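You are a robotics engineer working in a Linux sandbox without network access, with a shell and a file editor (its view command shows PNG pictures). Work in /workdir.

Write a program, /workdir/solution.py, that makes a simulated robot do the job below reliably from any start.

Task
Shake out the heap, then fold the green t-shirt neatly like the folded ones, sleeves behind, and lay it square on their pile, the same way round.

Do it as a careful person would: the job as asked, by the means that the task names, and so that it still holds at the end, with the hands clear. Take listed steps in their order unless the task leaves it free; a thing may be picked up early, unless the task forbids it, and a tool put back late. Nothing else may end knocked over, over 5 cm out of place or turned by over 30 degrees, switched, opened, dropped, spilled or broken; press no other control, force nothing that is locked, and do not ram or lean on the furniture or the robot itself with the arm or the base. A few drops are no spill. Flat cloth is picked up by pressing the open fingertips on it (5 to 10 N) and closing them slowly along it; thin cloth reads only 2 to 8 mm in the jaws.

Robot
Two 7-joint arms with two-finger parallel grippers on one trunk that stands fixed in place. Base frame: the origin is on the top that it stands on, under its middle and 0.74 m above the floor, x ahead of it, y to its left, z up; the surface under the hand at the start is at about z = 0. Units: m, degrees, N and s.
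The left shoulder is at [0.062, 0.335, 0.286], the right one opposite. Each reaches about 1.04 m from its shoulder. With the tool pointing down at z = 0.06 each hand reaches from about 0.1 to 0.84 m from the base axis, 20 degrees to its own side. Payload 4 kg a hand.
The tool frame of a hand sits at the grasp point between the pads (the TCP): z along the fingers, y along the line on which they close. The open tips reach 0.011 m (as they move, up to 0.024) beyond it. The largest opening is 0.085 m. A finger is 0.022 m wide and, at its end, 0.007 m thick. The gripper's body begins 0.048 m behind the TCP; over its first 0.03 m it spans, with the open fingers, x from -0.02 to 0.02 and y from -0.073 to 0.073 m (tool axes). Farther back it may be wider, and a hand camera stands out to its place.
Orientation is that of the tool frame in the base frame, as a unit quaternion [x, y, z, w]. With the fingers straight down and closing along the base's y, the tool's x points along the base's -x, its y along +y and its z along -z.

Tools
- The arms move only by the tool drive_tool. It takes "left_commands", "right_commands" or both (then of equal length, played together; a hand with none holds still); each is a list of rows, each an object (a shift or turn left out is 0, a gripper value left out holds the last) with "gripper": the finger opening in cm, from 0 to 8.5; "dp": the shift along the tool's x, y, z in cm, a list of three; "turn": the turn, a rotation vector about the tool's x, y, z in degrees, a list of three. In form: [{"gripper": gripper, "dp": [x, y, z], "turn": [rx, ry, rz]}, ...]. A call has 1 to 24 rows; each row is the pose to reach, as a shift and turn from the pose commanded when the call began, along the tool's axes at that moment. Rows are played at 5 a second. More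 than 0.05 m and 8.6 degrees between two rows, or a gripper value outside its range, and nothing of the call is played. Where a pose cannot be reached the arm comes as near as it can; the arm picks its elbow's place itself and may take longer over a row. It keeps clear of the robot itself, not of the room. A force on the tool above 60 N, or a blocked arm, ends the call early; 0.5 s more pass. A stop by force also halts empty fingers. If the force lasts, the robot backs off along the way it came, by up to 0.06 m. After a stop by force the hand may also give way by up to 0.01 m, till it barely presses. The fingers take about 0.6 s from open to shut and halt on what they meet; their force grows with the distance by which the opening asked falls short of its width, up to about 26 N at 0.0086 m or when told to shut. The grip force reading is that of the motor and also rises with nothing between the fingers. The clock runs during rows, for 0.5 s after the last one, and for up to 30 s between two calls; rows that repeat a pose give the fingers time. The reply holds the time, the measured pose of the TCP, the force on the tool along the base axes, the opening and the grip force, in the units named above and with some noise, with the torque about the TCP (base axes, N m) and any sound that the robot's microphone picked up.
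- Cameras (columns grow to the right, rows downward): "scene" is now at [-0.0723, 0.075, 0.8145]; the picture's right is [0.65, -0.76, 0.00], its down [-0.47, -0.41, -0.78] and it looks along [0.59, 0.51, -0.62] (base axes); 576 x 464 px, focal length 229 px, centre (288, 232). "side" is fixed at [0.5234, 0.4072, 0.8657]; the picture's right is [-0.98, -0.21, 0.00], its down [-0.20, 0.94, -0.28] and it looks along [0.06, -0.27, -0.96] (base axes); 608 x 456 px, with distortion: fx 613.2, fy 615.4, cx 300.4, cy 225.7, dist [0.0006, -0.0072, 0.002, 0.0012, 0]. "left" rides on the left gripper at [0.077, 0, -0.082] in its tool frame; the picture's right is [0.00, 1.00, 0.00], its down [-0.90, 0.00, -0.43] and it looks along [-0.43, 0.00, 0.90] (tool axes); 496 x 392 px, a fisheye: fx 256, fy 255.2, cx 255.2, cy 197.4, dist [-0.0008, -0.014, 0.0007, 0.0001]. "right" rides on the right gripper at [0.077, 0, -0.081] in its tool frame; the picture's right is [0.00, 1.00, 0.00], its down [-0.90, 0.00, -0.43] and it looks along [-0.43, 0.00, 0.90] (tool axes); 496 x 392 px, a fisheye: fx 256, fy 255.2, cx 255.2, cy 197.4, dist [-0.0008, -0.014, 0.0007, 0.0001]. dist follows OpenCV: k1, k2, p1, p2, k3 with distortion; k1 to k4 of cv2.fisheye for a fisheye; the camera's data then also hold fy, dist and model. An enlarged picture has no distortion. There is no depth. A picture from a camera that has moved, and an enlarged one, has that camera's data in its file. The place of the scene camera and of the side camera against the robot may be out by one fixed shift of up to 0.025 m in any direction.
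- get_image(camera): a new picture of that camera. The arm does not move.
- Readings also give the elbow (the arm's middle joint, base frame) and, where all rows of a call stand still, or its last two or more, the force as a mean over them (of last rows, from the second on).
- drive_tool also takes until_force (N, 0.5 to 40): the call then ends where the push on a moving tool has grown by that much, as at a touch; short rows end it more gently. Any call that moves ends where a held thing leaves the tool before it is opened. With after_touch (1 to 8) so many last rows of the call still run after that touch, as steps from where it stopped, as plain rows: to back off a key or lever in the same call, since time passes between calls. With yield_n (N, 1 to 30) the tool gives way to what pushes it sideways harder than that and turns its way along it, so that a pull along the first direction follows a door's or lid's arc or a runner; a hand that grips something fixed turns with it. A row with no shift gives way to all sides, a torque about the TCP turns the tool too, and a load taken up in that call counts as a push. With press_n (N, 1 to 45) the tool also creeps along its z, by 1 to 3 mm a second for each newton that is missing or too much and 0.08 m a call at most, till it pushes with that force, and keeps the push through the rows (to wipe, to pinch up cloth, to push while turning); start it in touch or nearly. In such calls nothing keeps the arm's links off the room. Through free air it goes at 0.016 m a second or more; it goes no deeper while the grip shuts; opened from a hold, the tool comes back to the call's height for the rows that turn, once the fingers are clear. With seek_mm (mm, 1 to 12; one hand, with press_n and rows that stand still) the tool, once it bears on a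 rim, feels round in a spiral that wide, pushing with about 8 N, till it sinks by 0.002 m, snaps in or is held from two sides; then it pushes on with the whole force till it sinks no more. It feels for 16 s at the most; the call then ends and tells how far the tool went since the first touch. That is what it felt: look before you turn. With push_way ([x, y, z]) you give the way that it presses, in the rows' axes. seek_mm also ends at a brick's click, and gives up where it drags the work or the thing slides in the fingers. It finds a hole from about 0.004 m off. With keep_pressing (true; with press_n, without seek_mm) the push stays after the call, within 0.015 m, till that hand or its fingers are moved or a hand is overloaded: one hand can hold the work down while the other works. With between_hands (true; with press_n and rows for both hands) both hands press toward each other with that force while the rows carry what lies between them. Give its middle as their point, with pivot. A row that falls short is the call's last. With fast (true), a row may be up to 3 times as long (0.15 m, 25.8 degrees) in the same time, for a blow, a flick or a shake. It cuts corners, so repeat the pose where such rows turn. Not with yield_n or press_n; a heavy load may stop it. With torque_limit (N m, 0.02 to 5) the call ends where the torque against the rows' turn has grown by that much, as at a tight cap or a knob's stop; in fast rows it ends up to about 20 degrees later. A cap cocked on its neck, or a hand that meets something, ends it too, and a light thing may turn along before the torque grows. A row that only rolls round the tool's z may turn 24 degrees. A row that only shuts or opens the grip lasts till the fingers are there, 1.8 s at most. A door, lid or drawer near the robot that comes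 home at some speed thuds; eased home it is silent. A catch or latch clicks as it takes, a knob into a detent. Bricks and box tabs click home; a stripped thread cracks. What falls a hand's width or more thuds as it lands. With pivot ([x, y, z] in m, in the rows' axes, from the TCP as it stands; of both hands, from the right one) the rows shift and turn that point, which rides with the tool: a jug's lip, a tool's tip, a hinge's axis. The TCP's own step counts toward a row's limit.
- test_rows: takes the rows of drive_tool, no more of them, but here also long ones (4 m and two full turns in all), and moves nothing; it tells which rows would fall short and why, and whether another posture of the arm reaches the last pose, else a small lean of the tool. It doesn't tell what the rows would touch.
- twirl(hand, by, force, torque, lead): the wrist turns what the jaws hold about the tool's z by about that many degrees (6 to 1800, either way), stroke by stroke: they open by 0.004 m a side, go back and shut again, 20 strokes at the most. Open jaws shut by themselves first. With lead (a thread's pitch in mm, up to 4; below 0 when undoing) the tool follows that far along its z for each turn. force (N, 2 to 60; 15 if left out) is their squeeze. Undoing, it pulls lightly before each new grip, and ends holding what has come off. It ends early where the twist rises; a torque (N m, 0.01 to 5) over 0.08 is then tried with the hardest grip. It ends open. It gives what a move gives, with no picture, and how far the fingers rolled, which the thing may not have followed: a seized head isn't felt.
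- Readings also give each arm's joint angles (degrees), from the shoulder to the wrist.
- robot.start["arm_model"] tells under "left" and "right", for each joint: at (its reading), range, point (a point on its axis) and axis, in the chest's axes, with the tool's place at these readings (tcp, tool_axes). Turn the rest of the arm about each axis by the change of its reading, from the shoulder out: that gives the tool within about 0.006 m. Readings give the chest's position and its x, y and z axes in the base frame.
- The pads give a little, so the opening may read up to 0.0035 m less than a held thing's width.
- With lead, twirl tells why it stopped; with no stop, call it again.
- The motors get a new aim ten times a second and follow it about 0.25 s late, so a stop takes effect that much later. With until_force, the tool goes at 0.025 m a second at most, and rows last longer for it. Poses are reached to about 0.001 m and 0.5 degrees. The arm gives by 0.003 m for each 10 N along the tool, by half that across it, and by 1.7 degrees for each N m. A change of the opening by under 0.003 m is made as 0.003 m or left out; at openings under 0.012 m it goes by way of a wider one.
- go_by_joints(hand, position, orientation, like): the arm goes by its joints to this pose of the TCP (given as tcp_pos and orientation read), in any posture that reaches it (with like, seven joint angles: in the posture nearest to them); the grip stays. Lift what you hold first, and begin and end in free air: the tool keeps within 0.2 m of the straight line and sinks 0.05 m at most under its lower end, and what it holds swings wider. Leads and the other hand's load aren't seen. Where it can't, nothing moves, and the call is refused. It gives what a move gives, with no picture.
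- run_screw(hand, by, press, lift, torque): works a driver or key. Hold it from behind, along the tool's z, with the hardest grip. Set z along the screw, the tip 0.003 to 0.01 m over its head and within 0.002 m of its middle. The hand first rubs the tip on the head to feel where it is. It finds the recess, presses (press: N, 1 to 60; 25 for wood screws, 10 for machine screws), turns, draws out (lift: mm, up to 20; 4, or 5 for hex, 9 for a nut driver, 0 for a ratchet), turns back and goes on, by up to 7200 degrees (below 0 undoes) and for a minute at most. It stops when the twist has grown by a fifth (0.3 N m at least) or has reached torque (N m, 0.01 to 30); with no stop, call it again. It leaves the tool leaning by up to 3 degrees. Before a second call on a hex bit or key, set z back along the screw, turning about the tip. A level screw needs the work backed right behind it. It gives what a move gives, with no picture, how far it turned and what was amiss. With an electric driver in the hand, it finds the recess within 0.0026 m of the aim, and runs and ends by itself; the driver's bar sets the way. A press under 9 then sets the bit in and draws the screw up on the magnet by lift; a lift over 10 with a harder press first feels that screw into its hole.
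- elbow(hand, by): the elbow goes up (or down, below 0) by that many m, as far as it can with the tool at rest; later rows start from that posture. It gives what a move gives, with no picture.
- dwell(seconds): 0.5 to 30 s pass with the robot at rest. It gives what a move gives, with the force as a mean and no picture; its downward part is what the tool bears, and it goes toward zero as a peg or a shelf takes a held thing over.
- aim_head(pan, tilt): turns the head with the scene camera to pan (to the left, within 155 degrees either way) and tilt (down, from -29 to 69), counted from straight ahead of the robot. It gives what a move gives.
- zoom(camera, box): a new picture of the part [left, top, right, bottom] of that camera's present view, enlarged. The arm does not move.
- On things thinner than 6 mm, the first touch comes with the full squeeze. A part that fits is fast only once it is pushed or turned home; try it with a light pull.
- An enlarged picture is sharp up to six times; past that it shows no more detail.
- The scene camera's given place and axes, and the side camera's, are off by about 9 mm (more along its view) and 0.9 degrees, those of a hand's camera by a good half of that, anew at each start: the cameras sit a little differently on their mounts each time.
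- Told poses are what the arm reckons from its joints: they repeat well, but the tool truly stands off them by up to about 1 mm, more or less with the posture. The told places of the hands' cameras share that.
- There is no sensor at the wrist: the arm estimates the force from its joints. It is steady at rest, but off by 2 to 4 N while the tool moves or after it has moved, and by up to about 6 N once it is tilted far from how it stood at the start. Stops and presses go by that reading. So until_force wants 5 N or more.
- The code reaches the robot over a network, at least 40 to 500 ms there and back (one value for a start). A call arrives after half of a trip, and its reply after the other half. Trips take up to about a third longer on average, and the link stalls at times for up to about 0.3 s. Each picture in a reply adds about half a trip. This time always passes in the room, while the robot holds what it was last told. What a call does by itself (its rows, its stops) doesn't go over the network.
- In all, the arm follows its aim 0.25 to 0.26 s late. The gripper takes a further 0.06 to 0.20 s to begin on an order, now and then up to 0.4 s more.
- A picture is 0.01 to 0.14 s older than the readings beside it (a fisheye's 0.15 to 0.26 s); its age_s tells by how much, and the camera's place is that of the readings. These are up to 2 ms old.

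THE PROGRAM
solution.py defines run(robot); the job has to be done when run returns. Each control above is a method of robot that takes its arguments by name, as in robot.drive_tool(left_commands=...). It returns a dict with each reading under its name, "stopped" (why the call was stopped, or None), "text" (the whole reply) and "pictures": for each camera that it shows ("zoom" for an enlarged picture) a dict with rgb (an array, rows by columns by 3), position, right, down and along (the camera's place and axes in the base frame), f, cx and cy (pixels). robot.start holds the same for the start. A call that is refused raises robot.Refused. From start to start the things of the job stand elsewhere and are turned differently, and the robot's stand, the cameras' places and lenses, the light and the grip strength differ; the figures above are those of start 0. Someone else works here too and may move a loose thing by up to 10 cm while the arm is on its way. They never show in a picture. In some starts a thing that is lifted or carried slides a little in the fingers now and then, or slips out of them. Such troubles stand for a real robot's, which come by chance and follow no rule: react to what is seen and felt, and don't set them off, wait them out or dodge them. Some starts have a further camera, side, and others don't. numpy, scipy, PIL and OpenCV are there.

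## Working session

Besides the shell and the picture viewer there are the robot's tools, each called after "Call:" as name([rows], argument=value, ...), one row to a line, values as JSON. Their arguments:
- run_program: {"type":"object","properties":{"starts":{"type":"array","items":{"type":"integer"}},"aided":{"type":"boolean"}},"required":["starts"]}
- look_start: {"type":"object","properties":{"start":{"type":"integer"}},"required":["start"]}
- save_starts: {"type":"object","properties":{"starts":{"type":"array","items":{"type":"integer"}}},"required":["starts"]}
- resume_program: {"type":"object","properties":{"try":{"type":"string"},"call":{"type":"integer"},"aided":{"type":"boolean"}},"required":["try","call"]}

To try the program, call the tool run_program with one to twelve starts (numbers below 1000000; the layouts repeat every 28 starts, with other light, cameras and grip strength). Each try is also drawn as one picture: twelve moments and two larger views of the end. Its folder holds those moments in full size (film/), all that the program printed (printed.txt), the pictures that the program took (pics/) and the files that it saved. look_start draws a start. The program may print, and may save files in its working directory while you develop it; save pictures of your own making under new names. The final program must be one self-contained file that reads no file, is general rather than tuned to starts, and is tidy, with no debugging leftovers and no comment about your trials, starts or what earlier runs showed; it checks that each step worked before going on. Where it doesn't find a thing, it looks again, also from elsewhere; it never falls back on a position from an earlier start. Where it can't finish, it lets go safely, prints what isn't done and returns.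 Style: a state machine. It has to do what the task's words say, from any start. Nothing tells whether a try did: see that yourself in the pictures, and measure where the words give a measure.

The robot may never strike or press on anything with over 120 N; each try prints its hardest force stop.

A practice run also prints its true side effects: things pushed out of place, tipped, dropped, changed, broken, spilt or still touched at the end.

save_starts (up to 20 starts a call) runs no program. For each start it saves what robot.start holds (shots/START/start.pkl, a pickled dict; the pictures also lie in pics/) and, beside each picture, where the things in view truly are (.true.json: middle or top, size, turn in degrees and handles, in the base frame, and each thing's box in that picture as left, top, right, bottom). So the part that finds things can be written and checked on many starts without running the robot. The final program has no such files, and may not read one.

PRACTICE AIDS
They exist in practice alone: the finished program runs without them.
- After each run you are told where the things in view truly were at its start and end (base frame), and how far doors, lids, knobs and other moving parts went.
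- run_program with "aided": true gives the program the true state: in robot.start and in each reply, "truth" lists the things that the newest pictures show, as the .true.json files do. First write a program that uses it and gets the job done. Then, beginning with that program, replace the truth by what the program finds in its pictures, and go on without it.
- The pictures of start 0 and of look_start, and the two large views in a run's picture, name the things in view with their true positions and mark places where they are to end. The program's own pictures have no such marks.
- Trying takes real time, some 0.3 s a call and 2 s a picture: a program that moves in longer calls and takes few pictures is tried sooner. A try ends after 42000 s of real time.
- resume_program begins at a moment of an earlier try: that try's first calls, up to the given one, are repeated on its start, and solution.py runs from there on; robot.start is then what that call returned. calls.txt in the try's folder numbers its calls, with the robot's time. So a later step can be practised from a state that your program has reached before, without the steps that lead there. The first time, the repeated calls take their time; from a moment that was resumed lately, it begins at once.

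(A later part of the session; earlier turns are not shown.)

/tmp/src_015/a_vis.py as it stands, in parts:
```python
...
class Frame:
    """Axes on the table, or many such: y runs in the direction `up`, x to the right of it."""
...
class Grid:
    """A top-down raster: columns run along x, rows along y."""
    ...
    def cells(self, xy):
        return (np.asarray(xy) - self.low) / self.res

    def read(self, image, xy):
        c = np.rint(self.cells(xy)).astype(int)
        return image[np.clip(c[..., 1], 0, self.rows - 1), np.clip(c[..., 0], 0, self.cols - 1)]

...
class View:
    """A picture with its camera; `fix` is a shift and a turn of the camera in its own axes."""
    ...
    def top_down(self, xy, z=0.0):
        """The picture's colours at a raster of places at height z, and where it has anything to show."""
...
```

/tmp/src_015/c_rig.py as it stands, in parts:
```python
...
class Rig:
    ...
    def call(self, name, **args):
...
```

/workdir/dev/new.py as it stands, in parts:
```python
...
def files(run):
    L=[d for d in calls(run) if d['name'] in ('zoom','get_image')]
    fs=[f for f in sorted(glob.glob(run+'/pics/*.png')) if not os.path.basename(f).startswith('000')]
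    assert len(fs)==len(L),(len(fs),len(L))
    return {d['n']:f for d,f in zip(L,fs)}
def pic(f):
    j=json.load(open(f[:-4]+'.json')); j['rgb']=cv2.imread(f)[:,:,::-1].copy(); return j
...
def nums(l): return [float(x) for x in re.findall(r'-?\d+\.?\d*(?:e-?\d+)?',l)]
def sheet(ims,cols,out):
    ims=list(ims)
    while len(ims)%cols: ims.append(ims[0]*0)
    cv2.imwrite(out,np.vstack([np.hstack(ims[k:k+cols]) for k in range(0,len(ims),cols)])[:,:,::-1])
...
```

View /workdir/runs/015_start134/film.png

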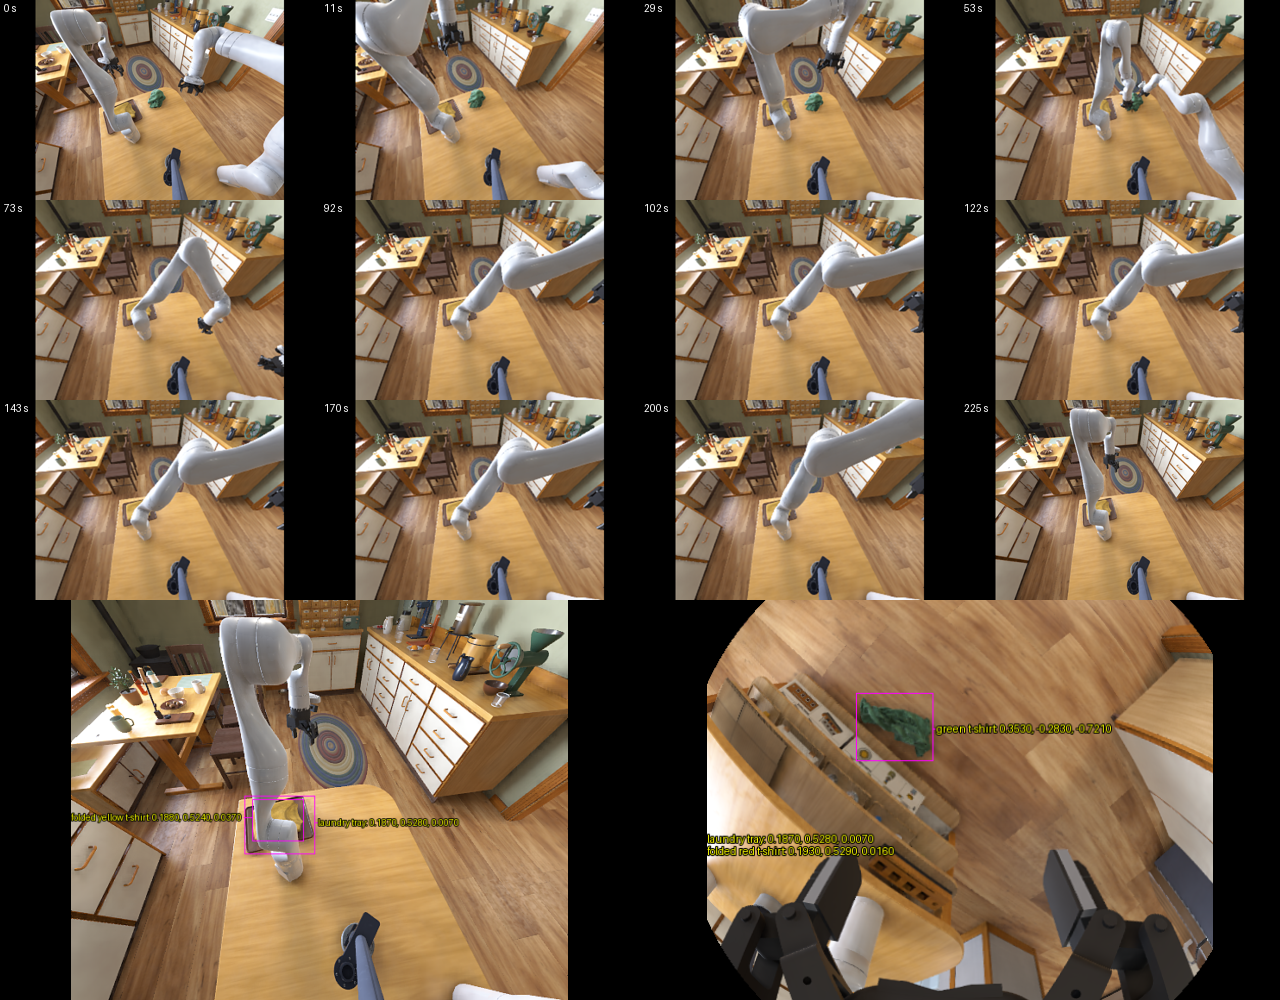

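```bash
cd /workdir && cat src/a_vis.py
```

```text
"""Shake out the green t-shirt, fold it like the ones on the pile and lay it on them.

The shirt is shaken out by two tips of the heap, spread face down by its hem and folded: both sides in,
then the hem up. Both hands turn it over onto the pile, whose tray is drawn within their reach for that
and then put back. Lengths are in m, angles in degrees, places in the base frame.
"""
import collections
import functools
import itertools
import math
import json, os, re, time  #DBG

import cv2
import numpy as np
from scipy.ndimage import gaussian_filter1d, map_coordinates
from scipy.optimize import least_squares
from scipy.spatial import cKDTree
from scipy.spatial.transform import Rotation as Rot


def log(*a):  #DBG
    with open('debug.txt', 'a') as f, np.printoptions(precision=3, suppress=True, linewidth=200, legacy='1.25'): print(*[round(float(x), 3) if isinstance(x, (float, np.floating)) else x for x in a], file=f)  #DBG
#DBG
#DBG
class Failed(Exception):
    """A step did not do what it should."""


# ---------------------------------------------------------------- Geometry

def norm(v):
    return np.linalg.norm(v, axis=-1)


def unit(deg):
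    a = np.radians(deg)
    return np.stack([np.cos(a), np.sin(a)], -1)


def angle_of(v):
    v = np.asarray(v)
    return np.degrees(np.arctan2(v[..., 1], v[..., 0]))


def wrap(deg):
    return (deg + 180.0) % 360.0 - 180.0


def turned(points, deg):
    points = np.asarray(points, float)
    return points[..., :1] * unit(deg) + points[..., 1:] * unit(deg + 90)


def trace(corners, step=0.01):
    """Evenly spaced points along a broken line."""
    corners = np.asarray(corners, float)
    run = np.append(0, norm(np.diff(corners, axis=0)).cumsum())
    at = np.linspace(0, run[-1], int(run[-1] / step) + 1)
    return np.column_stack([np.interp(at, run, corners[:, k]) for k in (0, 1)])


def mirrored(half):
    half = np.asarray(half, float)
    return np.vstack([half[::-1] * [-1, 1], half])


def rectangle(size):
    return np.array([[1, 1], [-1, 1], [-1, -1], [1, -1], [1, 1]]) * np.array(size) / 2


class Frame:
    """Axes on the table, or many such: y runs in the direction `up`, x to the right of it."""

    def __init__(self, origin, up):
        self.origin, self.up = np.asarray(origin, float), up * 1.0

    def world(self, local):
        return self.origin + turned(local, self.up - 90)

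    def local(self, world):
        return turned(np.asarray(world) - self.origin, 90 - self.up)

    def moved(self, x=0.0, y=0.0, turn=0.0):
        return Frame(self.world((x, y)), self.up + turn)

    def picked(self, which):
        return Frame(self.origin[which], self.up[which])

    def offset_to(self, other):
        return (*self.local(other.origin), wrap(other.up - self.up))

    def toward(self, other, share):
        return Frame(self.origin + share * (other.origin - self.origin), self.up + share * wrap(other.up - self.up))


class Grid:
    """A top-down raster: columns run along x, rows along y."""

    def __init__(self, low, high, res):
        self.low, self.res = np.array(low, float), res
        self.cols, self.rows = np.rint((np.array(high) - self.low) / res).astype(int) + 1
        self.xy = self.world(np.stack(np.meshgrid(np.arange(self.cols), np.arange(self.rows)), -1))

    @classmethod
    def around(cls, centre, half, res):
        return cls(np.array(centre) - half, np.array(centre) + half, res)

    def world(self, cells):
        return self.low + np.asarray(cells) * self.res

    def cells(self, xy):
        return (np.asarray(xy) - self.low) / self.res

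    def read(self, image, xy):
        c = np.rint(self.cells(xy)).astype(int)
        return image[np.clip(c[..., 1], 0, self.rows - 1), np.clip(c[..., 0], 0, self.cols - 1)]

    def fill(self, polygon):
        mask = np.zeros((self.rows, self.cols), np.uint8)
        return cv2.fillPoly(mask, [np.rint(self.cells(polygon) * 16).astype(np.int32)], 1, shift=4)

    def depth(self, mask):
        """Distance to the mask's edge, above zero inside."""
        mask = mask.astype(np.uint8)
        inner = cv2.distanceTransform(mask, cv2.DIST_L2, 5)
        outer = cv2.distanceTransform(1 - mask, cv2.DIST_L2, 5)
        return np.where(mask > 0, inner - 0.5, 0.5 - outer) * self.res


ROOM = Grid((-0.3, -1.0), (1.1, 1.0), 0.01)


# ---------------------------------------------------------------- Pictures

class View:
    """A picture with its camera; `fix` is a shift and a turn of the camera in its own axes."""

    def __init__(self, pic, fix=None):
        self.pic, self.rgb = pic, np.asarray(pic['rgb'])
        self.axes = Rot.from_matrix(np.array([pic['right'], pic['down'], pic['along']], float).T).as_matrix()
        self.at = np.array(pic['position'], float)
        if fix is not None:
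            self.at = self.at + self.axes @ fix[:3]
            self.axes = self.axes @ Rot.from_rotvec(fix[3:]).as_matrix()
        self.focal = np.array([pic['f'], pic.get('fy', pic['f'])], float)
        self.centre = np.array([pic['cx'], pic['cy']], float) - 0.5
        self.fisheye = pic.get('model') == 'fisheye'

    def bend(self, theta):
        return np.polyval([*self.pic['dist'][::-1], 1.0], theta * theta)

    def pixels(self, xy, z):
        xy = np.asarray(xy, float)
        d = (np.concatenate([xy, np.full_like(xy[..., :1], z)], -1) - self.at) @ self.axes
        if self.fisheye:
            r = np.maximum(norm(d[..., :2]), 1e-9)
            theta = np.minimum(np.arctan2(r, d[..., 2]), 1.3)
            scale = theta * self.bend(theta) / r
        else:
            scale = 1 / np.maximum(d[..., 2], 1e-3)
        return self.centre + self.focal * d[..., :2] * scale[..., None]

    def rays(self, pixels):
        """Unit rays through the pixels, in the camera's own axes."""
        q = (np.asarray(pixels, float) - self.centre) / self.focal
        r = np.maximum(norm(q), 1e-9)[..., None]
        theta = r if self.fisheye else np.arctan(r)
        for _ in range(5 if self.fisheye else 0):
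            theta = r / self.bend(theta)
        return np.concatenate([q / r * np.sin(theta), np.cos(theta)], -1)

    def on_plane(self, pixels, z):
        d = self.rays(pixels) @ self.axes.T
        return self.at[:2] + d[..., :2] * (z - self.at[2]) / np.minimum(d[..., 2:], -1e-6)

    def top_down(self, xy, z=0.0):
        """The picture's colours at a raster of places at height z, and where it has anything to show."""
        uv = self.pixels(xy, z).astype(np.float32)
        seen = ((uv > 1) & (uv < np.array(self.rgb.shape[1::-1]) - 2)).all(-1)
        if self.fisheye:
            seen &= norm((uv - self.centre) / self.focal) < 1.0
        return cv2.remap(self.rgb, uv[..., 0], uv[..., 1], cv2.INTER_LINEAR, borderMode=cv2.BORDER_REPLICATE), seen


def log_colour(rgb, blur=1.0):
    return np.log(cv2.GaussianBlur(rgb.astype(np.float32), (0, 0), blur) + 8.0)


def green_mask(rgb, blur=0.8):
    c = log_colour(rgb, blur)
    return (c[..., 1] - c[..., 0] > 0.07) & (c[..., 1] - c[..., 2] > 0.03) & (rgb[..., 1] > 22)


def warm_mask(rgb):
    c = log_colour(rgb)
    return (c[..., 0] - c[..., 2] > 0.25) & (c[..., 0] > c[..., 1]) & (rgb[..., 0] > 40)


def yellowness(rgb):
    c = log_colour(rgb)
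    return c[..., 1] - 0.5 * (c[..., 0] + c[..., 2])


def opened(mask, size):
    return cv2.morphologyEx(mask.astype(np.uint8), cv2.MORPH_OPEN, np.ones((size, size)))


def blobs(mask):
    count, labels, stats, _ = cv2.connectedComponentsWithStats(mask.astype(np.uint8))
    return [labels == i for i in sorted(range(1, count), key=lambda i: -stats[i, cv2.CC_STAT_AREA])[:4]]


def rim_of(mask):
    contours, _ = cv2.findContours(mask.astype(np.uint8), cv2.RETR_EXTERNAL, cv2.CHAIN_APPROX_NONE)
    return max(contours, key=cv2.contourArea)[:, 0].astype(float) if contours else np.zeros((0, 2))


def camera_fix(pics, z):
    """The shift and turn of a hand's camera under which its pictures of the lying shirt agree."""
    rims = [gaussian_filter1d(rim_of(green_mask(np.asarray(p['rgb']))), 2, axis=0, mode='wrap') for p in pics]
    usual = np.array([0.003] * 3 + [0.005] * 3)

    def misfit(fix, slack):
        curves = [View(p, fix * usual).on_plane(rim, z) for p, rim in zip(pics, rims)]
        gaps = []
        for curve, other in zip(curves, curves[1:] + curves[:1]):
            near = cKDTree(other).query(curve[::8])[1]
            along = np.roll(other, -2, 0)[near] - np.roll(other, 2, 0)[near]
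            gap = curve[::8] - other[near]
            gaps.append((gap[:, 0] * along[:, 1] - gap[:, 1] * along[:, 0]) / (norm(along) + 1e-9))
        gaps = np.concatenate(gaps)
        return np.append(np.arctan(gaps / slack) * slack / 0.001 * math.sqrt(20 / len(gaps)), fix)

    fix = np.zeros(6)
    for slack in (0.01, 0.002):
        fix = least_squares(misfit, fix, args=(slack,), max_nfev=25).x
    log('FIX', fix, 'rms', norm(misfit(fix, 0.002)[:-6]) / math.sqrt(20), 'before', norm(misfit(0 * fix, 0.002)[:-6]) / math.sqrt(20))  #DBG
    return fix * usual * (np.abs(fix).max() < 4.5)
```

```bash
cd /workdir && cat src/b_cloth.py; ls dev; ls runs/015_start134/pics | head -30
```

```text
from a_vis import *  #CUT
# ---------------------------------------------------------------- The things on the table

BODY_WIDTH = 0.322
PILE_SIZE, PILE_TOP = (0.188, 0.228), 0.048
TRAY_SIZE, TRAY_TOP = (0.25, 0.30), 0.014
HEM_LINE = trace(mirrored([(0, 0), (BODY_WIDTH / 2, 0.004), (BODY_WIDTH / 2 - 0.004, 0.2)]))
HEM_CORNERS = trace(mirrored([(0, 0), (BODY_WIDTH / 2 - 0.003, 0.004), (BODY_WIDTH / 2 - 0.004, 0.09)]))
NECK_LINE = trace(mirrored([(0, -0.011), (0.03, -0.008), (0.052, 0), (0.064, -0.014), (0.09, -0.025)]), 0.004)
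PILE_LINE = trace(mirrored([(0, -0.113), (0.084, -0.108), (0.091, 0.02), (0.09, 0.089), (0.064, 0.098),
                            (0.051, 0.111), (0.03, 0.102), (0, 0.099)]), 0.005)


class Outline:
    """The silhouette of one thing, seen from above."""

    def __init__(self, view, grid, z, mask, seen):
        self.view, self.grid, self.z = view, grid, z
        self.points = grid.world(rim_of(mask))
        mask = grid.fill(self.points) if len(self.points) else np.zeros_like(mask)
        self.field = cv2.GaussianBlur(grid.depth(mask).astype(np.float32), (0, 0), 1.0)
        self.area = mask.sum() * grid.res ** 2
        self.centre = grid.xy[mask > 0].mean(0) if self.area else grid.xy.mean((0, 1))
        inside = cv2.erode(seen.astype(np.uint8), np.ones((5, 5)), borderValue=0)
        self.whole = self.area > 0.008 and (grid.read(inside, self.points) == 0).sum() < 8

    @classmethod
    def of_shirt(cls, view, centre, z):
        grid = Grid.around(centre, 0.44, 0.002)
        rgb, seen = view.top_down(grid.xy, z)
        return cls(view, grid, z, opened(green_mask(rgb, 0.6) & seen, 3), seen)

    def depth(self, xy):
        cells = self.grid.cells(xy)
        return map_coordinates(self.field, [cells[..., 1], cells[..., 0]], order=1, mode='nearest')

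    def match(self, frame, line, slack):
        """The share of a line that runs along the outline."""
        return float(np.mean(np.exp(-0.5 * (self.depth(frame.world(line)) / slack) ** 2)))

    def settle(self, frame, line, slack):
        """Move the frame till the line lies on the outline."""
        def moved(p):
            return frame.moved(p[0], p[1], p[2] * 300)
        return moved(least_squares(lambda p: self.depth(moved(p).world(line)), np.zeros(3),
                                   loss='cauchy', f_scale=slack, x_scale=0.01, max_nfev=30).x)

    def seek(self, line, foot, slack):
        """The frame in which the line fits best; `foot` is the y at which its lower edge runs."""
        smooth = gaussian_filter1d(self.points, 12, axis=0, mode='wrap')
        along = angle_of(np.roll(smooth, -1, 0) - np.roll(smooth, 1, 0))
        frames = [Frame(p, a - 90).moved(0, -foot) for p, a in zip(self.points[::4], along[::4])]
        frames.sort(key=lambda f: -self.match(f, line, 2 * slack))
        return max((self.settle(f, line, slack) for f in frames[:16]), key=lambda f: self.match(f, line, slack))

    def ends(self, frame, axis, sign, steps):
        """Where the outline ends along one axis of the frame, at these values of the other."""
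        local = frame.local(self.points)
        near = np.abs(local[:, 1 - axis] - np.asarray(steps)[:, None]) < 0.003
        return sign * np.where(near, sign * local[:, axis], -0.5).max(1)

    def side(self, frame, sign, low, high):
        return float(np.median(self.ends(frame, 0, sign, np.linspace(low, high, 9))))

    def foot(self, frame, x, half=0.006):
        return float(np.median(self.ends(frame, 1, -1, np.linspace(x - half, x + half, 9))))

    def centred(self, frame, low, high):
        """The frame moved onto the middle line between the two sides."""
        steps = np.linspace(low, high, 15)
        slope, shift = np.polyfit(steps, (self.ends(frame, 0, -1, steps) + self.ends(frame, 0, 1, steps)) / 2, 1)
        return frame.moved(shift, 0, -math.degrees(math.atan(slope)))

    def tips(self):
        """Pairs of far-apart corners that stick out, the best first; a corner is (point, inward direction)."""
        points = self.points[::2]
        ring = 0.035 * unit(np.arange(0, 360, 10))
        inside = self.depth(points[:, None] + ring) > 0
        sharp, inward = 1 - inside.mean(1), angle_of((inside[..., None] * ring).sum(1))
        picks = []
        for k in np.argsort(-sharp - 0.3 * norm(points - self.centre)):
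            if (sharp[k] > 0.56 or len(picks) < 3) and all(norm(points[k] - points[j]) > 0.04 for j in picks):
                picks.append(k)
        pairs = sorted(itertools.combinations(picks, 2),
                       key=lambda p: -norm(points[p[0]] - points[p[1]]) - 0.3 * (sharp[p[0]] + sharp[p[1]]))
        return [[(points[k], inward[k]) for k in pair] for pair in pairs]

    def neck(self, frame):
        """The frame of the neck at the far end of this frame's y axis, and how well it fits."""
        top = np.median(self.ends(frame, 1, 1, np.linspace(-0.06, 0.06, 25)))
        necks = [self.settle(frame.moved(x, top + 0.008), NECK_LINE, 0.003) for x in np.linspace(-0.04, 0.04, 5)]
        neck = max(necks, key=lambda f: self.match(f, NECK_LINE, 0.003) - 8 * max(abs(frame.local(f.origin)[0]) - 0.03, 0))
        return neck, self.match(neck, NECK_LINE, 0.005)

    def still_at(self, view, place):
        """Whether a new picture shows the cloth round this place where it was."""
        xy = Grid.around(place, 0.04, 0.002).xy
        rgb, seen = view.top_down(xy, self.z)
        depth = self.depth(xy)
        wrong = seen & ((green_mask(rgb) & (depth < -0.02)) | (warm_mask(rgb) & (depth > 0.015)))
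        log('still', wrong.mean(), seen.mean())  #DBG
        return wrong.mean() < 0.12


class Shirt:
    """What an outline tells of the unfolded shirt: its hem and, if it lies open, its neck and which face is up."""

    def __init__(self, outline):
        hems = []
        for line in (HEM_CORNERS, HEM_CORNERS * [0.9, 1]):
            hem = outline.seek(line, 0.0, 0.008)
            width = outline.side(hem, 1, 0.015, 0.04) - outline.side(hem, -1, 0.015, 0.04)
            hems.append((outline.match(hem, line, 0.01) * (0.27 < width < 0.35), width, hem))
        corner_fit, width, self.hem = max(hems, key=lambda h: h[0])
        hem_fit = outline.match(self.hem, HEM_LINE, 0.01)
        neck, neck_fit = outline.neck(self.hem)
        self.axis = Frame(self.hem.origin, angle_of(neck.origin - self.hem.origin))
        self.length = norm(neck.origin - self.hem.origin)
        skew = abs(wrap(self.axis.up - self.hem.up))
        self.shows_hem = corner_fit > 0.85 and outline.area > 0.06
        self.lies_open = self.shows_hem and width > 0.287 and self.length > 0.385 and neck_fit > 0.7 and skew < 8
        self.smooth = self.lies_open and hem_fit > 0.85 and self.length > 0.41 and skew < 4
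        self.face_up = collar_mark(outline, neck) > 1.5 if self.lies_open else None
        log('SHIRT corners', corner_fit, 'hem', hem_fit, 'width', width, 'neck', neck_fit, 'len', self.length, 'skew', skew, 'mark', collar_mark(outline, neck), 'at', self.axis.origin, self.axis.up)  #DBG


def collar_mark(outline, neck, least_depth=0.043):
    """How plainly the two deep arcs of a front neckband show below the neck, against the cloth's grain."""
    local = Grid((-0.09, -0.1), (0.09, 0.0), 0.001)
    grey = np.log(outline.view.top_down(neck.world(local.xy), outline.z)[0].astype(np.float32).sum(2) + 20)
    dark = cv2.GaussianBlur(grey, (0, 0), 4.0) - cv2.GaussianBlur(grey, (0, 0), 1.0)
    dark = np.clip(dark / (1.48 * np.median(np.abs(dark[:60])) + 1e-4), -3, 3)
    arc, deep = unit(np.linspace(205, 335, 60)), np.arange(least_depth, 0.0661, 0.001)[:, None, None]
    best = 0.0
    for shift, wide in itertools.product(np.arange(-0.012, 0.0121, 0.002), np.arange(0.036, 0.0521, 0.002)):
        inner = arc * np.dstack([np.full_like(deep, wide), deep]) + [shift, 0]
        best = max(best, (local.read(dark, inner).mean(1) + local.read(dark, inner + 0.0135 * arc).mean(1)).max())
    return float(best)


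class Pack:
    """What an outline tells of the folded shirt, whose collar points roughly in the direction `up`."""

    def __init__(self, outline, up):
        frame = outline.centred(outline.centred(Frame(outline.centre, up), -0.06, 0.05), -0.08, 0.06)
        self.fold = frame.moved(0, outline.foot(frame, 0.0, 0.06))
        local = self.fold.local(outline.points)
        self.width = outline.side(frame, 1, -0.08, 0.06) - outline.side(frame, -1, -0.08, 0.06)
        self.length = local[:, 1].max()
        self.middle = self.fold.moved(0, self.length / 2)
        self.stray = max(np.abs(local[:, 0]).max() - self.width / 2, -local[:, 1].min())
        self.misfit = max(abs(self.width - PILE_SIZE[0]), abs(self.length - PILE_SIZE[1]))
        self.neck = outline.neck(self.fold)[0]
        self.off_middle = abs(self.fold.local(self.neck.origin)[0])
        log('PACK', self.fold.origin, self.fold.up, 'size', self.width, self.length, 'stray', self.stray, 'neck', self.fold.local(self.neck.origin)[0])  #DBG


def find_tray(view):
    """The best dark frame round something lighter: its score and, roughly, its axes."""
    rgb, seen = view.top_down(ROOM.xy, TRAY_TOP)
    shade = yellowness(rgb) + 0.3 * log_colour(rgb).mean(-1)
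    shade = np.where(seen, shade, np.median(shade[seen])).astype(np.float32)
    kernel, (a, b) = Grid.around((0, 0), 0.21, ROOM.res), np.array(TRAY_SIZE) / 2 - 0.012

    def mean(up, centre, size):
        patch = kernel.fill(turned(rectangle(size) + centre, up - 90)).astype(np.float32)
        return cv2.filter2D(shade, -1, patch / patch.sum())

    found = []
    for up in range(0, 180, 6):
        sides = [mean(up, (s * a, 0), (0.01, 2 * b)) for s in (-1, 1)] + [mean(up, (0, s * b), (2 * a, 0.01)) for s in (-1, 1)]
        score = mean(up, (0, 0), (0.15, 0.19)) - 0.5 * (np.max(sides, 0) + np.mean(sides, 0))
        score[~seen | (norm(ROOM.xy) > 1.0) | (norm(ROOM.xy) < 0.25)] = -1
        found.append((float(score.max()), Frame(ROOM.xy.reshape(-1, 2)[score.argmax()], up)))
    return max(found, key=lambda f: f[0])


def fit_rim(view, frame):
    """The share of the tray's rim, where no green cloth hides it, that shows as a step from dark to light; and its axes."""
    grid = Grid.around(frame.origin, 0.26, 0.001)
    rgb, seen = view.top_down(grid.xy, TRAY_TOP - 0.002)
    light, bare = log_colour(rgb, 1.5).mean(-1), grid.depth(seen & ~green_mask(rgb, 2.0)) > 0.004
    rim = trace(rectangle(TRAY_SIZE), 0.008)
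    rim = rim[np.abs(rim / TRAY_SIZE).min(1) < 0.4]
    outward = np.trunc(rim / TRAY_SIZE * 2.01)

    def steps(f, scale):
        outer, inner = f.world(scale * rim + 0.003 * outward), f.world(scale * rim - 0.003 * outward)
        return (grid.read(light, outer) - grid.read(light, inner)) * grid.read(bare, outer)

    for count, step in ((6, 0.003), (4, 0.001)):
        near = np.arange(-count, count + 1) * step
        frame, scale = max(((frame.moved(x, y, 400 * t), scale) for x, y, t in itertools.product(near, near, near)
                            for scale in (1.0, 0.98, 1.02)), key=lambda f: np.clip(steps(*f), 0, 0.7).mean())
    return float((steps(frame, scale) > 0.15).mean() / max(grid.read(bare, frame.world(rim + 0.003 * outward)).mean(), 0.7)), frame


def fit_tray(view, expected):
    """The fit and the exact axes of the tray: near where it is expected or, failing that, anywhere."""
    near = fit_rim(view, expected)
    return near if near[0] > 0.85 else max(near, fit_rim(view, find_tray(view)[1]), key=lambda f: f[0] + 0.1 * (f is near))


def find_pile(view, centre):
    """How well the outline of the pile's top shirt fits, and its axes, y toward the collar."""
    grid, z = Grid.around(centre, 0.2, 0.002), PILE_TOP - 0.008
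    rgb, seen = view.top_down(grid.xy, z)
    tint = np.where(green_mask(rgb), 0, yellowness(rgb))
    middle = np.median(tint[norm(grid.xy - centre) < 0.05])
    found = [(0.0, None)]
    for share in (0.8, 0.65, 0.5, 0.35):
        for blob in blobs(opened((tint > share * middle) & seen, 3)):
            outline = Outline(view, grid, z, blob, seen)
            if 0.028 < outline.area < 0.048:
                line = PILE_LINE * math.sqrt(outline.area / cv2.contourArea(np.float32(PILE_LINE)))
                frame = outline.seek(line, line[:, 1].min(), 0.003)
                found.append((outline.match(frame, line, 0.004), frame))
    return max(found, key=lambda f: f[0])


def find_table(views, known, along):
    """The table as a rectangle with blunt corners that holds the robot's foot and the known points."""
    votes = np.zeros((ROOM.rows, ROOM.cols), np.float32)
    inner = ROOM.fill(cv2.convexHull(np.float32([(0, 0), *known]))[:, 0]) > 0
    for view in views:
        rgb, seen = view.top_down(ROOM.xy)
        seen &= warm_mask(rgb)
        if (seen & inner).sum() > 100:
            tint = yellowness(rgb)
            votes += seen * np.clip((tint - np.percentile(tint[seen & inner], 60) + 0.06) / 0.03, -1, 1)
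    votes = np.where(inner, 1, np.clip(votes, -1, 1) - 0.1).astype(np.float32)
    local = Grid((0, -0.9), (1.1, 0.9), 0.01)
    middle, found = local.rows // 2, []
    ahead = along + 90 * round(wrap(angle_of(np.mean(known, 0)) - along) / 90)
    for deg in np.arange(ahead - 15, ahead + 15.1, 1.0):
        sums = ROOM.read(votes, turned(local.xy, deg)).cumsum(1)
        left, right = sums[middle:].cumsum(0), sums[middle - 1::-1].cumsum(0)
        total = left.max(0) + right.max(0)
        far = int(total.argmax())
        found.append((total[far], deg, far * 0.01, left[:, far].argmax() * 0.01, -0.01 - right[:, far].argmax() * 0.01))
    _, deg, far, left, right = max(found)
    cut = 0.07
    return turned([(-0.3, left), (far - cut, left), (far, left - cut), (far, right + cut), (far - cut, right), (-0.3, right)], deg)


def find_green(views):
    """Where the largest green patch within reach lies, roughly; None if there is none."""
    found = []
    for view in views:
        rgb, seen = view.top_down(ROOM.xy, 0.03)
        near = (norm(ROOM.xy) < 1.0) & (ROOM.xy[..., 0] > -0.1)
        for blob in blobs(green_mask(rgb, 0.5) & seen & near)[:1]:
            if blob.sum() * ROOM.res ** 2 > 0.006:
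                found.append(ROOM.xy[blob].mean(0))
    return min(found, key=lambda p: norm(np.array(found) - p).sum()) if found else None
__pycache__
build.py
chk3.py
chk4.py
cloth.py
data.py
dry.py
dry3.py
dryall.sh
ed.py
ends.py
exp3.py
exp4.py
fake.py
folds.py
geo.py
hem2.py
hem3.py
jh.py
job.py
kin.py
layouts.pkl
lib0.py
m.py
mark2.py
mont.py
mot.py
mot_old.py
necks.py
necks2.py
new.py
o1.py
o2.py
o3.py
o4.py
o5.py
o6.py
packs2.py
pairs.py
plan.py
res.py
seq.py
short.py
show.py
sol_exp3.py
summ.py
t1.py
t2.py
t3.py
vis.py
why.py
zs.py
000_left.json
000_left.png
000_right.json
000_right.png
000_scene.json
000_scene.png
000_side.json
000_side.png
001_scene.json
001_scene.png
006_scene.json
006_scene.png
007_left.json
007_left.png
008_right.json
008_right.png
012_zoom.json
012_zoom.png
016_zoom.json
016_zoom.png
017_left.json
017_left.png
023_left.json
023_left.png
024_right.json
024_right.png
041_zoom.json
041_zoom.png
043_zoom.json
043_zoom.png
```

```bash
cd /workdir && for d in runs/01[345]_*; do echo -n "$(basename $d) L$(( ${d##*start} % 28 )) "; grep -h '^TABLE' $d/debug.txt | head -1; done; ls shots | tr '\n' ' '
```

```text
013_start56 L0 TABLE [-0.431  0.018  0.344  0.756  0.443  0.753  0.905  0.268  0.902  0.169  0.128 -0.569] green [0.616 0.331]
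013_start57 L1 TABLE [ 0.109  0.547  0.874 -0.187  0.876 -0.286  0.419 -0.762  0.32  -0.764 -0.445 -0.031] green [ 0.466 -0.469]
013_start58 L2 TABLE [-0.48   0.063  0.194  0.719  0.293  0.717  0.746  0.251  0.745  0.152  0.071 -0.503] green [0.549 0.323]
013_start60 L4 TABLE [-0.517  0.088  0.122  0.736  0.221  0.737  0.698  0.267  0.699  0.168  0.06  -0.48 ] green [0.44  0.322]
013_start62 L6 TABLE [-0.295  0.384  0.635  0.371  0.704  0.3    0.695 -0.35   0.624 -0.419 -0.306 -0.406] green [ 0.573 -0.142]
013_start63 L7 TABLE [-0.297  0.382  0.663  0.375  0.732  0.305  0.728 -0.355  0.657 -0.425 -0.303 -0.418] green [ 0.583 -0.124]
013_start66 L10 TABLE [-0.424  0.003  0.259  0.677  0.358  0.676  0.836  0.192  0.835  0.093  0.152 -0.581] green [0.55  0.277]
013_start70 L14 TABLE [-0.508  0.021  0.135  0.826  0.233  0.837  0.773  0.407  0.784  0.308  0.141 -0.496] green [0.533 0.46 ]
013_start72 L16 TABLE [ 0.123  0.561  0.801 -0.089  0.803 -0.188  0.353 -0.657  0.254 -0.659 -0.424 -0.009] green [ 0.407 -0.441]
013_start73 L17 TABLE [-0.535  0.122  0.17   0.803  0.269  0.802  0.734  0.32   0.732  0.221  0.027 -0.46 ] green [0.497 0.407]
013_start74 L18 TABLE [-0.296  0.393  0.654  0.383  0.723  0.312  0.716 -0.358  0.646 -0.427 -0.304 -0.417] green [ 0.572 -0.128]
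013_start78 L22 TABLE [-0.52   0.114  0.119  0.718  0.218  0.715  0.672  0.236  0.669  0.137  0.029 -0.468] green [0.446 0.293]
014_start100 L16 TABLE [ 0.118  0.554  0.801 -0.106  0.803 -0.205  0.344 -0.68   0.245 -0.682 -0.438 -0.022] green [ 0.403 -0.432]
014_start102 L18 TABLE [-0.303  0.388  0.577  0.394  0.648  0.325  0.652 -0.335  0.583 -0.406 -0.297 -0.412] green [ 0.589 -0.09 ]
014_start104 L20 TABLE [-0.486  0.079  0.207  0.729  0.306  0.726  0.764  0.238  0.761  0.139  0.069 -0.512] green [0.489 0.314]
014_start105 L21 TABLE [-0.299  0.391  0.661  0.388  0.731  0.317  0.729 -0.343  0.659 -0.412 -0.301 -0.409] green [ 0.541 -0.141]
014_start106 L22 TABLE [-0.538  0.109  0.094  0.75   0.193  0.751  0.67   0.28   0.671  0.181  0.039 -0.459] green [0.442 0.32 ]
014_start107 L23 TABLE [-0.494  0.079  0.19   0.739  0.289  0.738  0.747  0.263  0.745  0.164  0.062 -0.496] green [0.553 0.308]
014_start108 L24 TABLE [-0.45   0.099  0.46   0.785  0.558  0.771  0.967  0.228  0.954  0.13   0.043 -0.556] green [0.657 0.392]
014_start111 L27 TABLE [ 0.136  0.558  0.841 -0.151  0.841 -0.25   0.379 -0.708  0.28  -0.708 -0.424  0.001] green [ 0.436 -0.478]
014_start84 L0 TABLE [-0.402 -0.039  0.273  0.699  0.372  0.703  0.859  0.258  0.863  0.16   0.189 -0.579] green [0.599 0.288]
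014_start85 L1 TABLE [ 0.099  0.549  0.862 -0.158  0.866 -0.257  0.411 -0.748  0.312 -0.752 -0.451 -0.046] green [ 0.478 -0.457]
014_start91 L7 TABLE [-0.295  0.394  0.675  0.381  0.744  0.31   0.735 -0.36   0.664 -0.429 -0.306 -0.416] green [ 0.615 -0.13 ]
014_start94 L10 TABLE [-0.417  0.007  0.27   0.649  0.369  0.645  0.819  0.162  0.816  0.063  0.128 -0.578] green [0.527 0.245]
015_start114 L2 TABLE [-0.488  0.062  0.224  0.779  0.323  0.779  0.798  0.307  0.798  0.208  0.087 -0.509] green [0.55  0.342]
015_start115 L3 TABLE [-0.452  0.033  0.241  0.712  0.34   0.711  0.802  0.239  0.801  0.14   0.108 -0.539] green [0.56  0.284]
015_start117 L5 TABLE [-0.488  0.269  0.434  0.772  0.528  0.744  1.117 -0.336  1.089 -0.431  0.167 -0.934] green [0.518 0.376]
015_start118 L6 TABLE [-0.296  0.403  0.664  0.393  0.733  0.322  0.726 -0.348  0.656 -0.417 -0.304 -0.407] green [ 0.589 -0.119]
015_start119 L7 TABLE [-0.273  0.457  0.695  0.399  0.761  0.325  0.719 -0.383  0.645 -0.449 -0.324 -0.391] green [ 0.603 -0.077]
015_start121 L9 TABLE [-0.284  0.382  0.675  0.342  0.742  0.269  0.715 -0.37   0.642 -0.437 -0.317 -0.397] green [ 0.551 -0.141]
015_start124 L12 TABLE [ 0.135  0.541  0.864 -0.229  0.861 -0.328  0.381 -0.782  0.282 -0.779 -0.446 -0.009] green [ 0.439 -0.541]
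015_start125 L13 TABLE [-0.459  0.04   0.212  0.698  0.311  0.697  0.78   0.218  0.779  0.119  0.108 -0.539] green [0.492 0.249]
015_start128 L16 TABLE [ 0.155  0.562  0.81  -0.126  0.808 -0.225  0.33  -0.68   0.231 -0.678 -0.424  0.01 ] green [ 0.433 -0.454]
015_start130 L18 TABLE [-0.29   0.378  0.65   0.352  0.718  0.28   0.7   -0.37   0.628 -0.438 -0.312 -0.411] green [ 0.57  -0.142]
015_start133 L21 TABLE [-0.309  0.373  0.651  0.396  0.722  0.328  0.738 -0.322  0.67  -0.394 -0.29  -0.417] green [ 0.52  -0.122]
015_start134 L22 TABLE [-0.521  0.145  0.153  0.726  0.251  0.719  1.042 -0.197  1.035 -0.296  0.361 -0.877] green [0.47  0.272]
0 1 10 11 12 13 14 15 16 17 18 19 2 20 21 22 23 24 25 26 27 3 4 5 6 7 8 9 
```

```bash
cd /workdir && cat dev/new.py dev/show.py dev/ed.py; sed -n 1,40p runs/015_start134/calls.txt; cat runs/015_start134/pics/012_zoom.json
```

```text
"""Helpers for runs made by the src/ program."""
import sys; sys.path.insert(0,'/workdir/src')
import json, glob, os, re, numpy as np, cv2
import a_vis; a_vis.log = lambda *a: None
from f_job import *
def calls(run): return [json.loads(l) for l in open(run+'/log.jsonl')]
def files(run):
    L=[d for d in calls(run) if d['name'] in ('zoom','get_image')]
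    fs=[f for f in sorted(glob.glob(run+'/pics/*.png')) if not os.path.basename(f).startswith('000')]
    assert len(fs)==len(L),(len(fs),len(L))
    return {d['n']:f for d,f in zip(L,fs)}
def pic(f):
    j=json.load(open(f[:-4]+'.json')); j['rgb']=cv2.imread(f)[:,:,::-1].copy(); return j
def truth(run,n):
    out={}
    for d in calls(run)[:n]:
        t=d['rep'].get('truth'); t=t.get('things') if isinstance(t,dict) else t
        out.update({x['name']:x for x in t or []})
    return out
def nums(l): return [float(x) for x in re.findall(r'-?\d+\.?\d*(?:e-?\d+)?',l)]
def sheet(ims,cols,out):
    ims=list(ims)
    while len(ims)%cols: ims.append(ims[0]*0)
    cv2.imwrite(out,np.vstack([np.hstack(ims[k:k+cols]) for k in range(0,len(ims),cols)])[:,:,::-1])
def looks(run, key='LOOK'):
    F=files(run)
    return [(tag,int(n),F[int(n)]) for tag,n in re.findall(rf'^{key} (.*?) call (\d+)',open(run+'/debug.txt').read(),re.M)]
def tile(f,W,label,crop=True):
    im=cv2.imread(f)[:,:,::-1].copy()
    if crop:
        b=blobs(green_mask(im))
        if b:
            ys,xs=np.nonzero(b[0]); h=int(max(np.ptp(xs),np.ptp(ys))*0.5*1.12+22); cx,cy=(xs.min()+xs.max())//2,(ys.min()+ys.max())//2
            im=cv2.copyMakeBorder(im,400,400,400,400,cv2.BORDER_CONSTANT)[400+cy-h:400+cy+h,400+cx-h:400+cx+h]
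    k=W/max(im.shape[:2]); im=cv2.resize(im,None,fx=k,fy=k,interpolation=cv2.INTER_AREA if k<1 else cv2.INTER_CUBIC)[:W,:W]
    im=cv2.copyMakeBorder(im,0,W-im.shape[0],0,W-im.shape[1],cv2.BORDER_CONSTANT)
    cv2.putText(im,label,(3,14),0,0.5,(0,0,255),2); return im
def upright(f, c, up, half, W, z, label=''):
    u=(np.arange(W)-W/2)*2*half/W; X,Y=np.meshgrid(u,-u); v=View(pic(f))
    uv=v.pixels(Frame(c,up).world(np.dstack([X,Y])),z).astype(np.float32)
    im=cv2.remap(v.rgb,uv[...,0],uv[...,1],cv2.INTER_CUBIC); cv2.putText(im,label,(3,14),0,0.45,(255,255,255),1,cv2.LINE_AA); return im
def runs(n): return sorted(glob.glob(f'/workdir/runs/{n}_start*'),key=lambda r:int(r.split('start')[-1]))
from new import *
# usage: show.py RUN_DIR call call ...
run='/workdir/runs/'+sys.argv[1]; F=files(run)
sheet([tile(F[int(n)],480,n,crop=False) for n in sys.argv[2:]],min(3,len(sys.argv)-2),'/workdir/view/a.jpg')
def sub(f, a, b):
    s=open(f).read(); assert s.count(a)==1,(f,a,s.count(a)); open(f,'w').write(s.replace(a,b))
def cut(f, a, b, new):
    s=open(f).read(); i=s.index(a); j=s.index(b,i) if b else len(s); open(f,'w').write(s[:i]+new+s[j:])
A,B,C,D,E,F,G=['/workdir/src/'+n+'.py' for n in ('a_vis','b_cloth','c_rig','d_plan','e_hands','f_job','g_dbg')]
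1 0.2 s get_image
2 5.5 s go_by_joints
3 10.8 s go_by_joints
4 11.0 s get_image
5 11.3 s get_image
6 11.7 s get_image
7 15.2 s go_by_joints
8 20.5 s go_by_joints
9 20.7 s zoom
10 23.4 s aim_head
11 28.6 s go_by_joints
12 28.9 s zoom
13 29.5 s get_image
14 36.8 s go_by_joints
15 41.2 s go_by_joints
16 42.6 s drive_tool
17 42.9 s get_image
18 43.2 s get_image
19 46.2 s drive_tool
20 52.5 s drive_tool
21 56.6 s drive_tool
22 60.1 s drive_tool
23 63.6 s drive_tool
24 65.8 s drive_tool
25 70.1 s drive_tool
26 73.2 s drive_tool
27 75.1 s drive_tool
28 78.0 s go_by_joints
29 81.7 s go_by_joints
30 81.9 s zoom
31 83.3 s go_by_joints
32 83.6 s zoom
33 85.2 s go_by_joints
34 85.4 s zoom
35 86.8 s go_by_joints
36 87.0 s zoom
37 88.6 s go_by_joints
38 88.8 s zoom
39 90.1 s go_by_joints
40 90.3 s zoom
{"position": [0.1922, 0.5516, 0.4795], "right": [-0.1603, 0.9862, -0.0408], "down": [0.9433, 0.1652, 0.288], "along": [0.2907, 0.0077, -0.9568], "f": 341.7, "cx": 244.5, "cy": 409.3, "age_s": 0.236}
```

```bash
cd /workdir && cat > dev/tab.py <<'EOF'
from new import *
def survey(run):
    F=files(run); ks=sorted(F)[:5]
    txt=open(run+'/debug.txt').read()
    tray=nums(re.search(r'^TRAY call.*',txt,re.M).group(0)); tab=nums(re.search(r'^TABLE.*',txt,re.M).group(0))
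    return [View(pic(F[k])) for k in ks], Frame(tray[2:4],tray[4]), np.array(tab[:12]).reshape(6,2), np.array(tab[12:14])
if __name__=='__main__':
    G=Grid((-0.3,-1.0),(1.2,1.0),0.005); ims=[]
    for r in sys.argv[1:]:
        views,tray,tab,green=survey('/workdir/runs/'+r)
        for v in views:
            rgb,seen=v.top_down(G.xy); rgb=(rgb*(0.4+0.6*seen[...,None])).astype(np.uint8)
            cv2.polylines(rgb,[np.int32(G.cells(tab))],True,(255,0,0),1)
            ims.append(np.ascontiguousarray(rgb[::-1]))
    sheet(ims,5,'/workdir/view/a.jpg')
EOF
python3 dev/tab.py 015_start134 015_start117 014_start108
```

```text
(no output)
```

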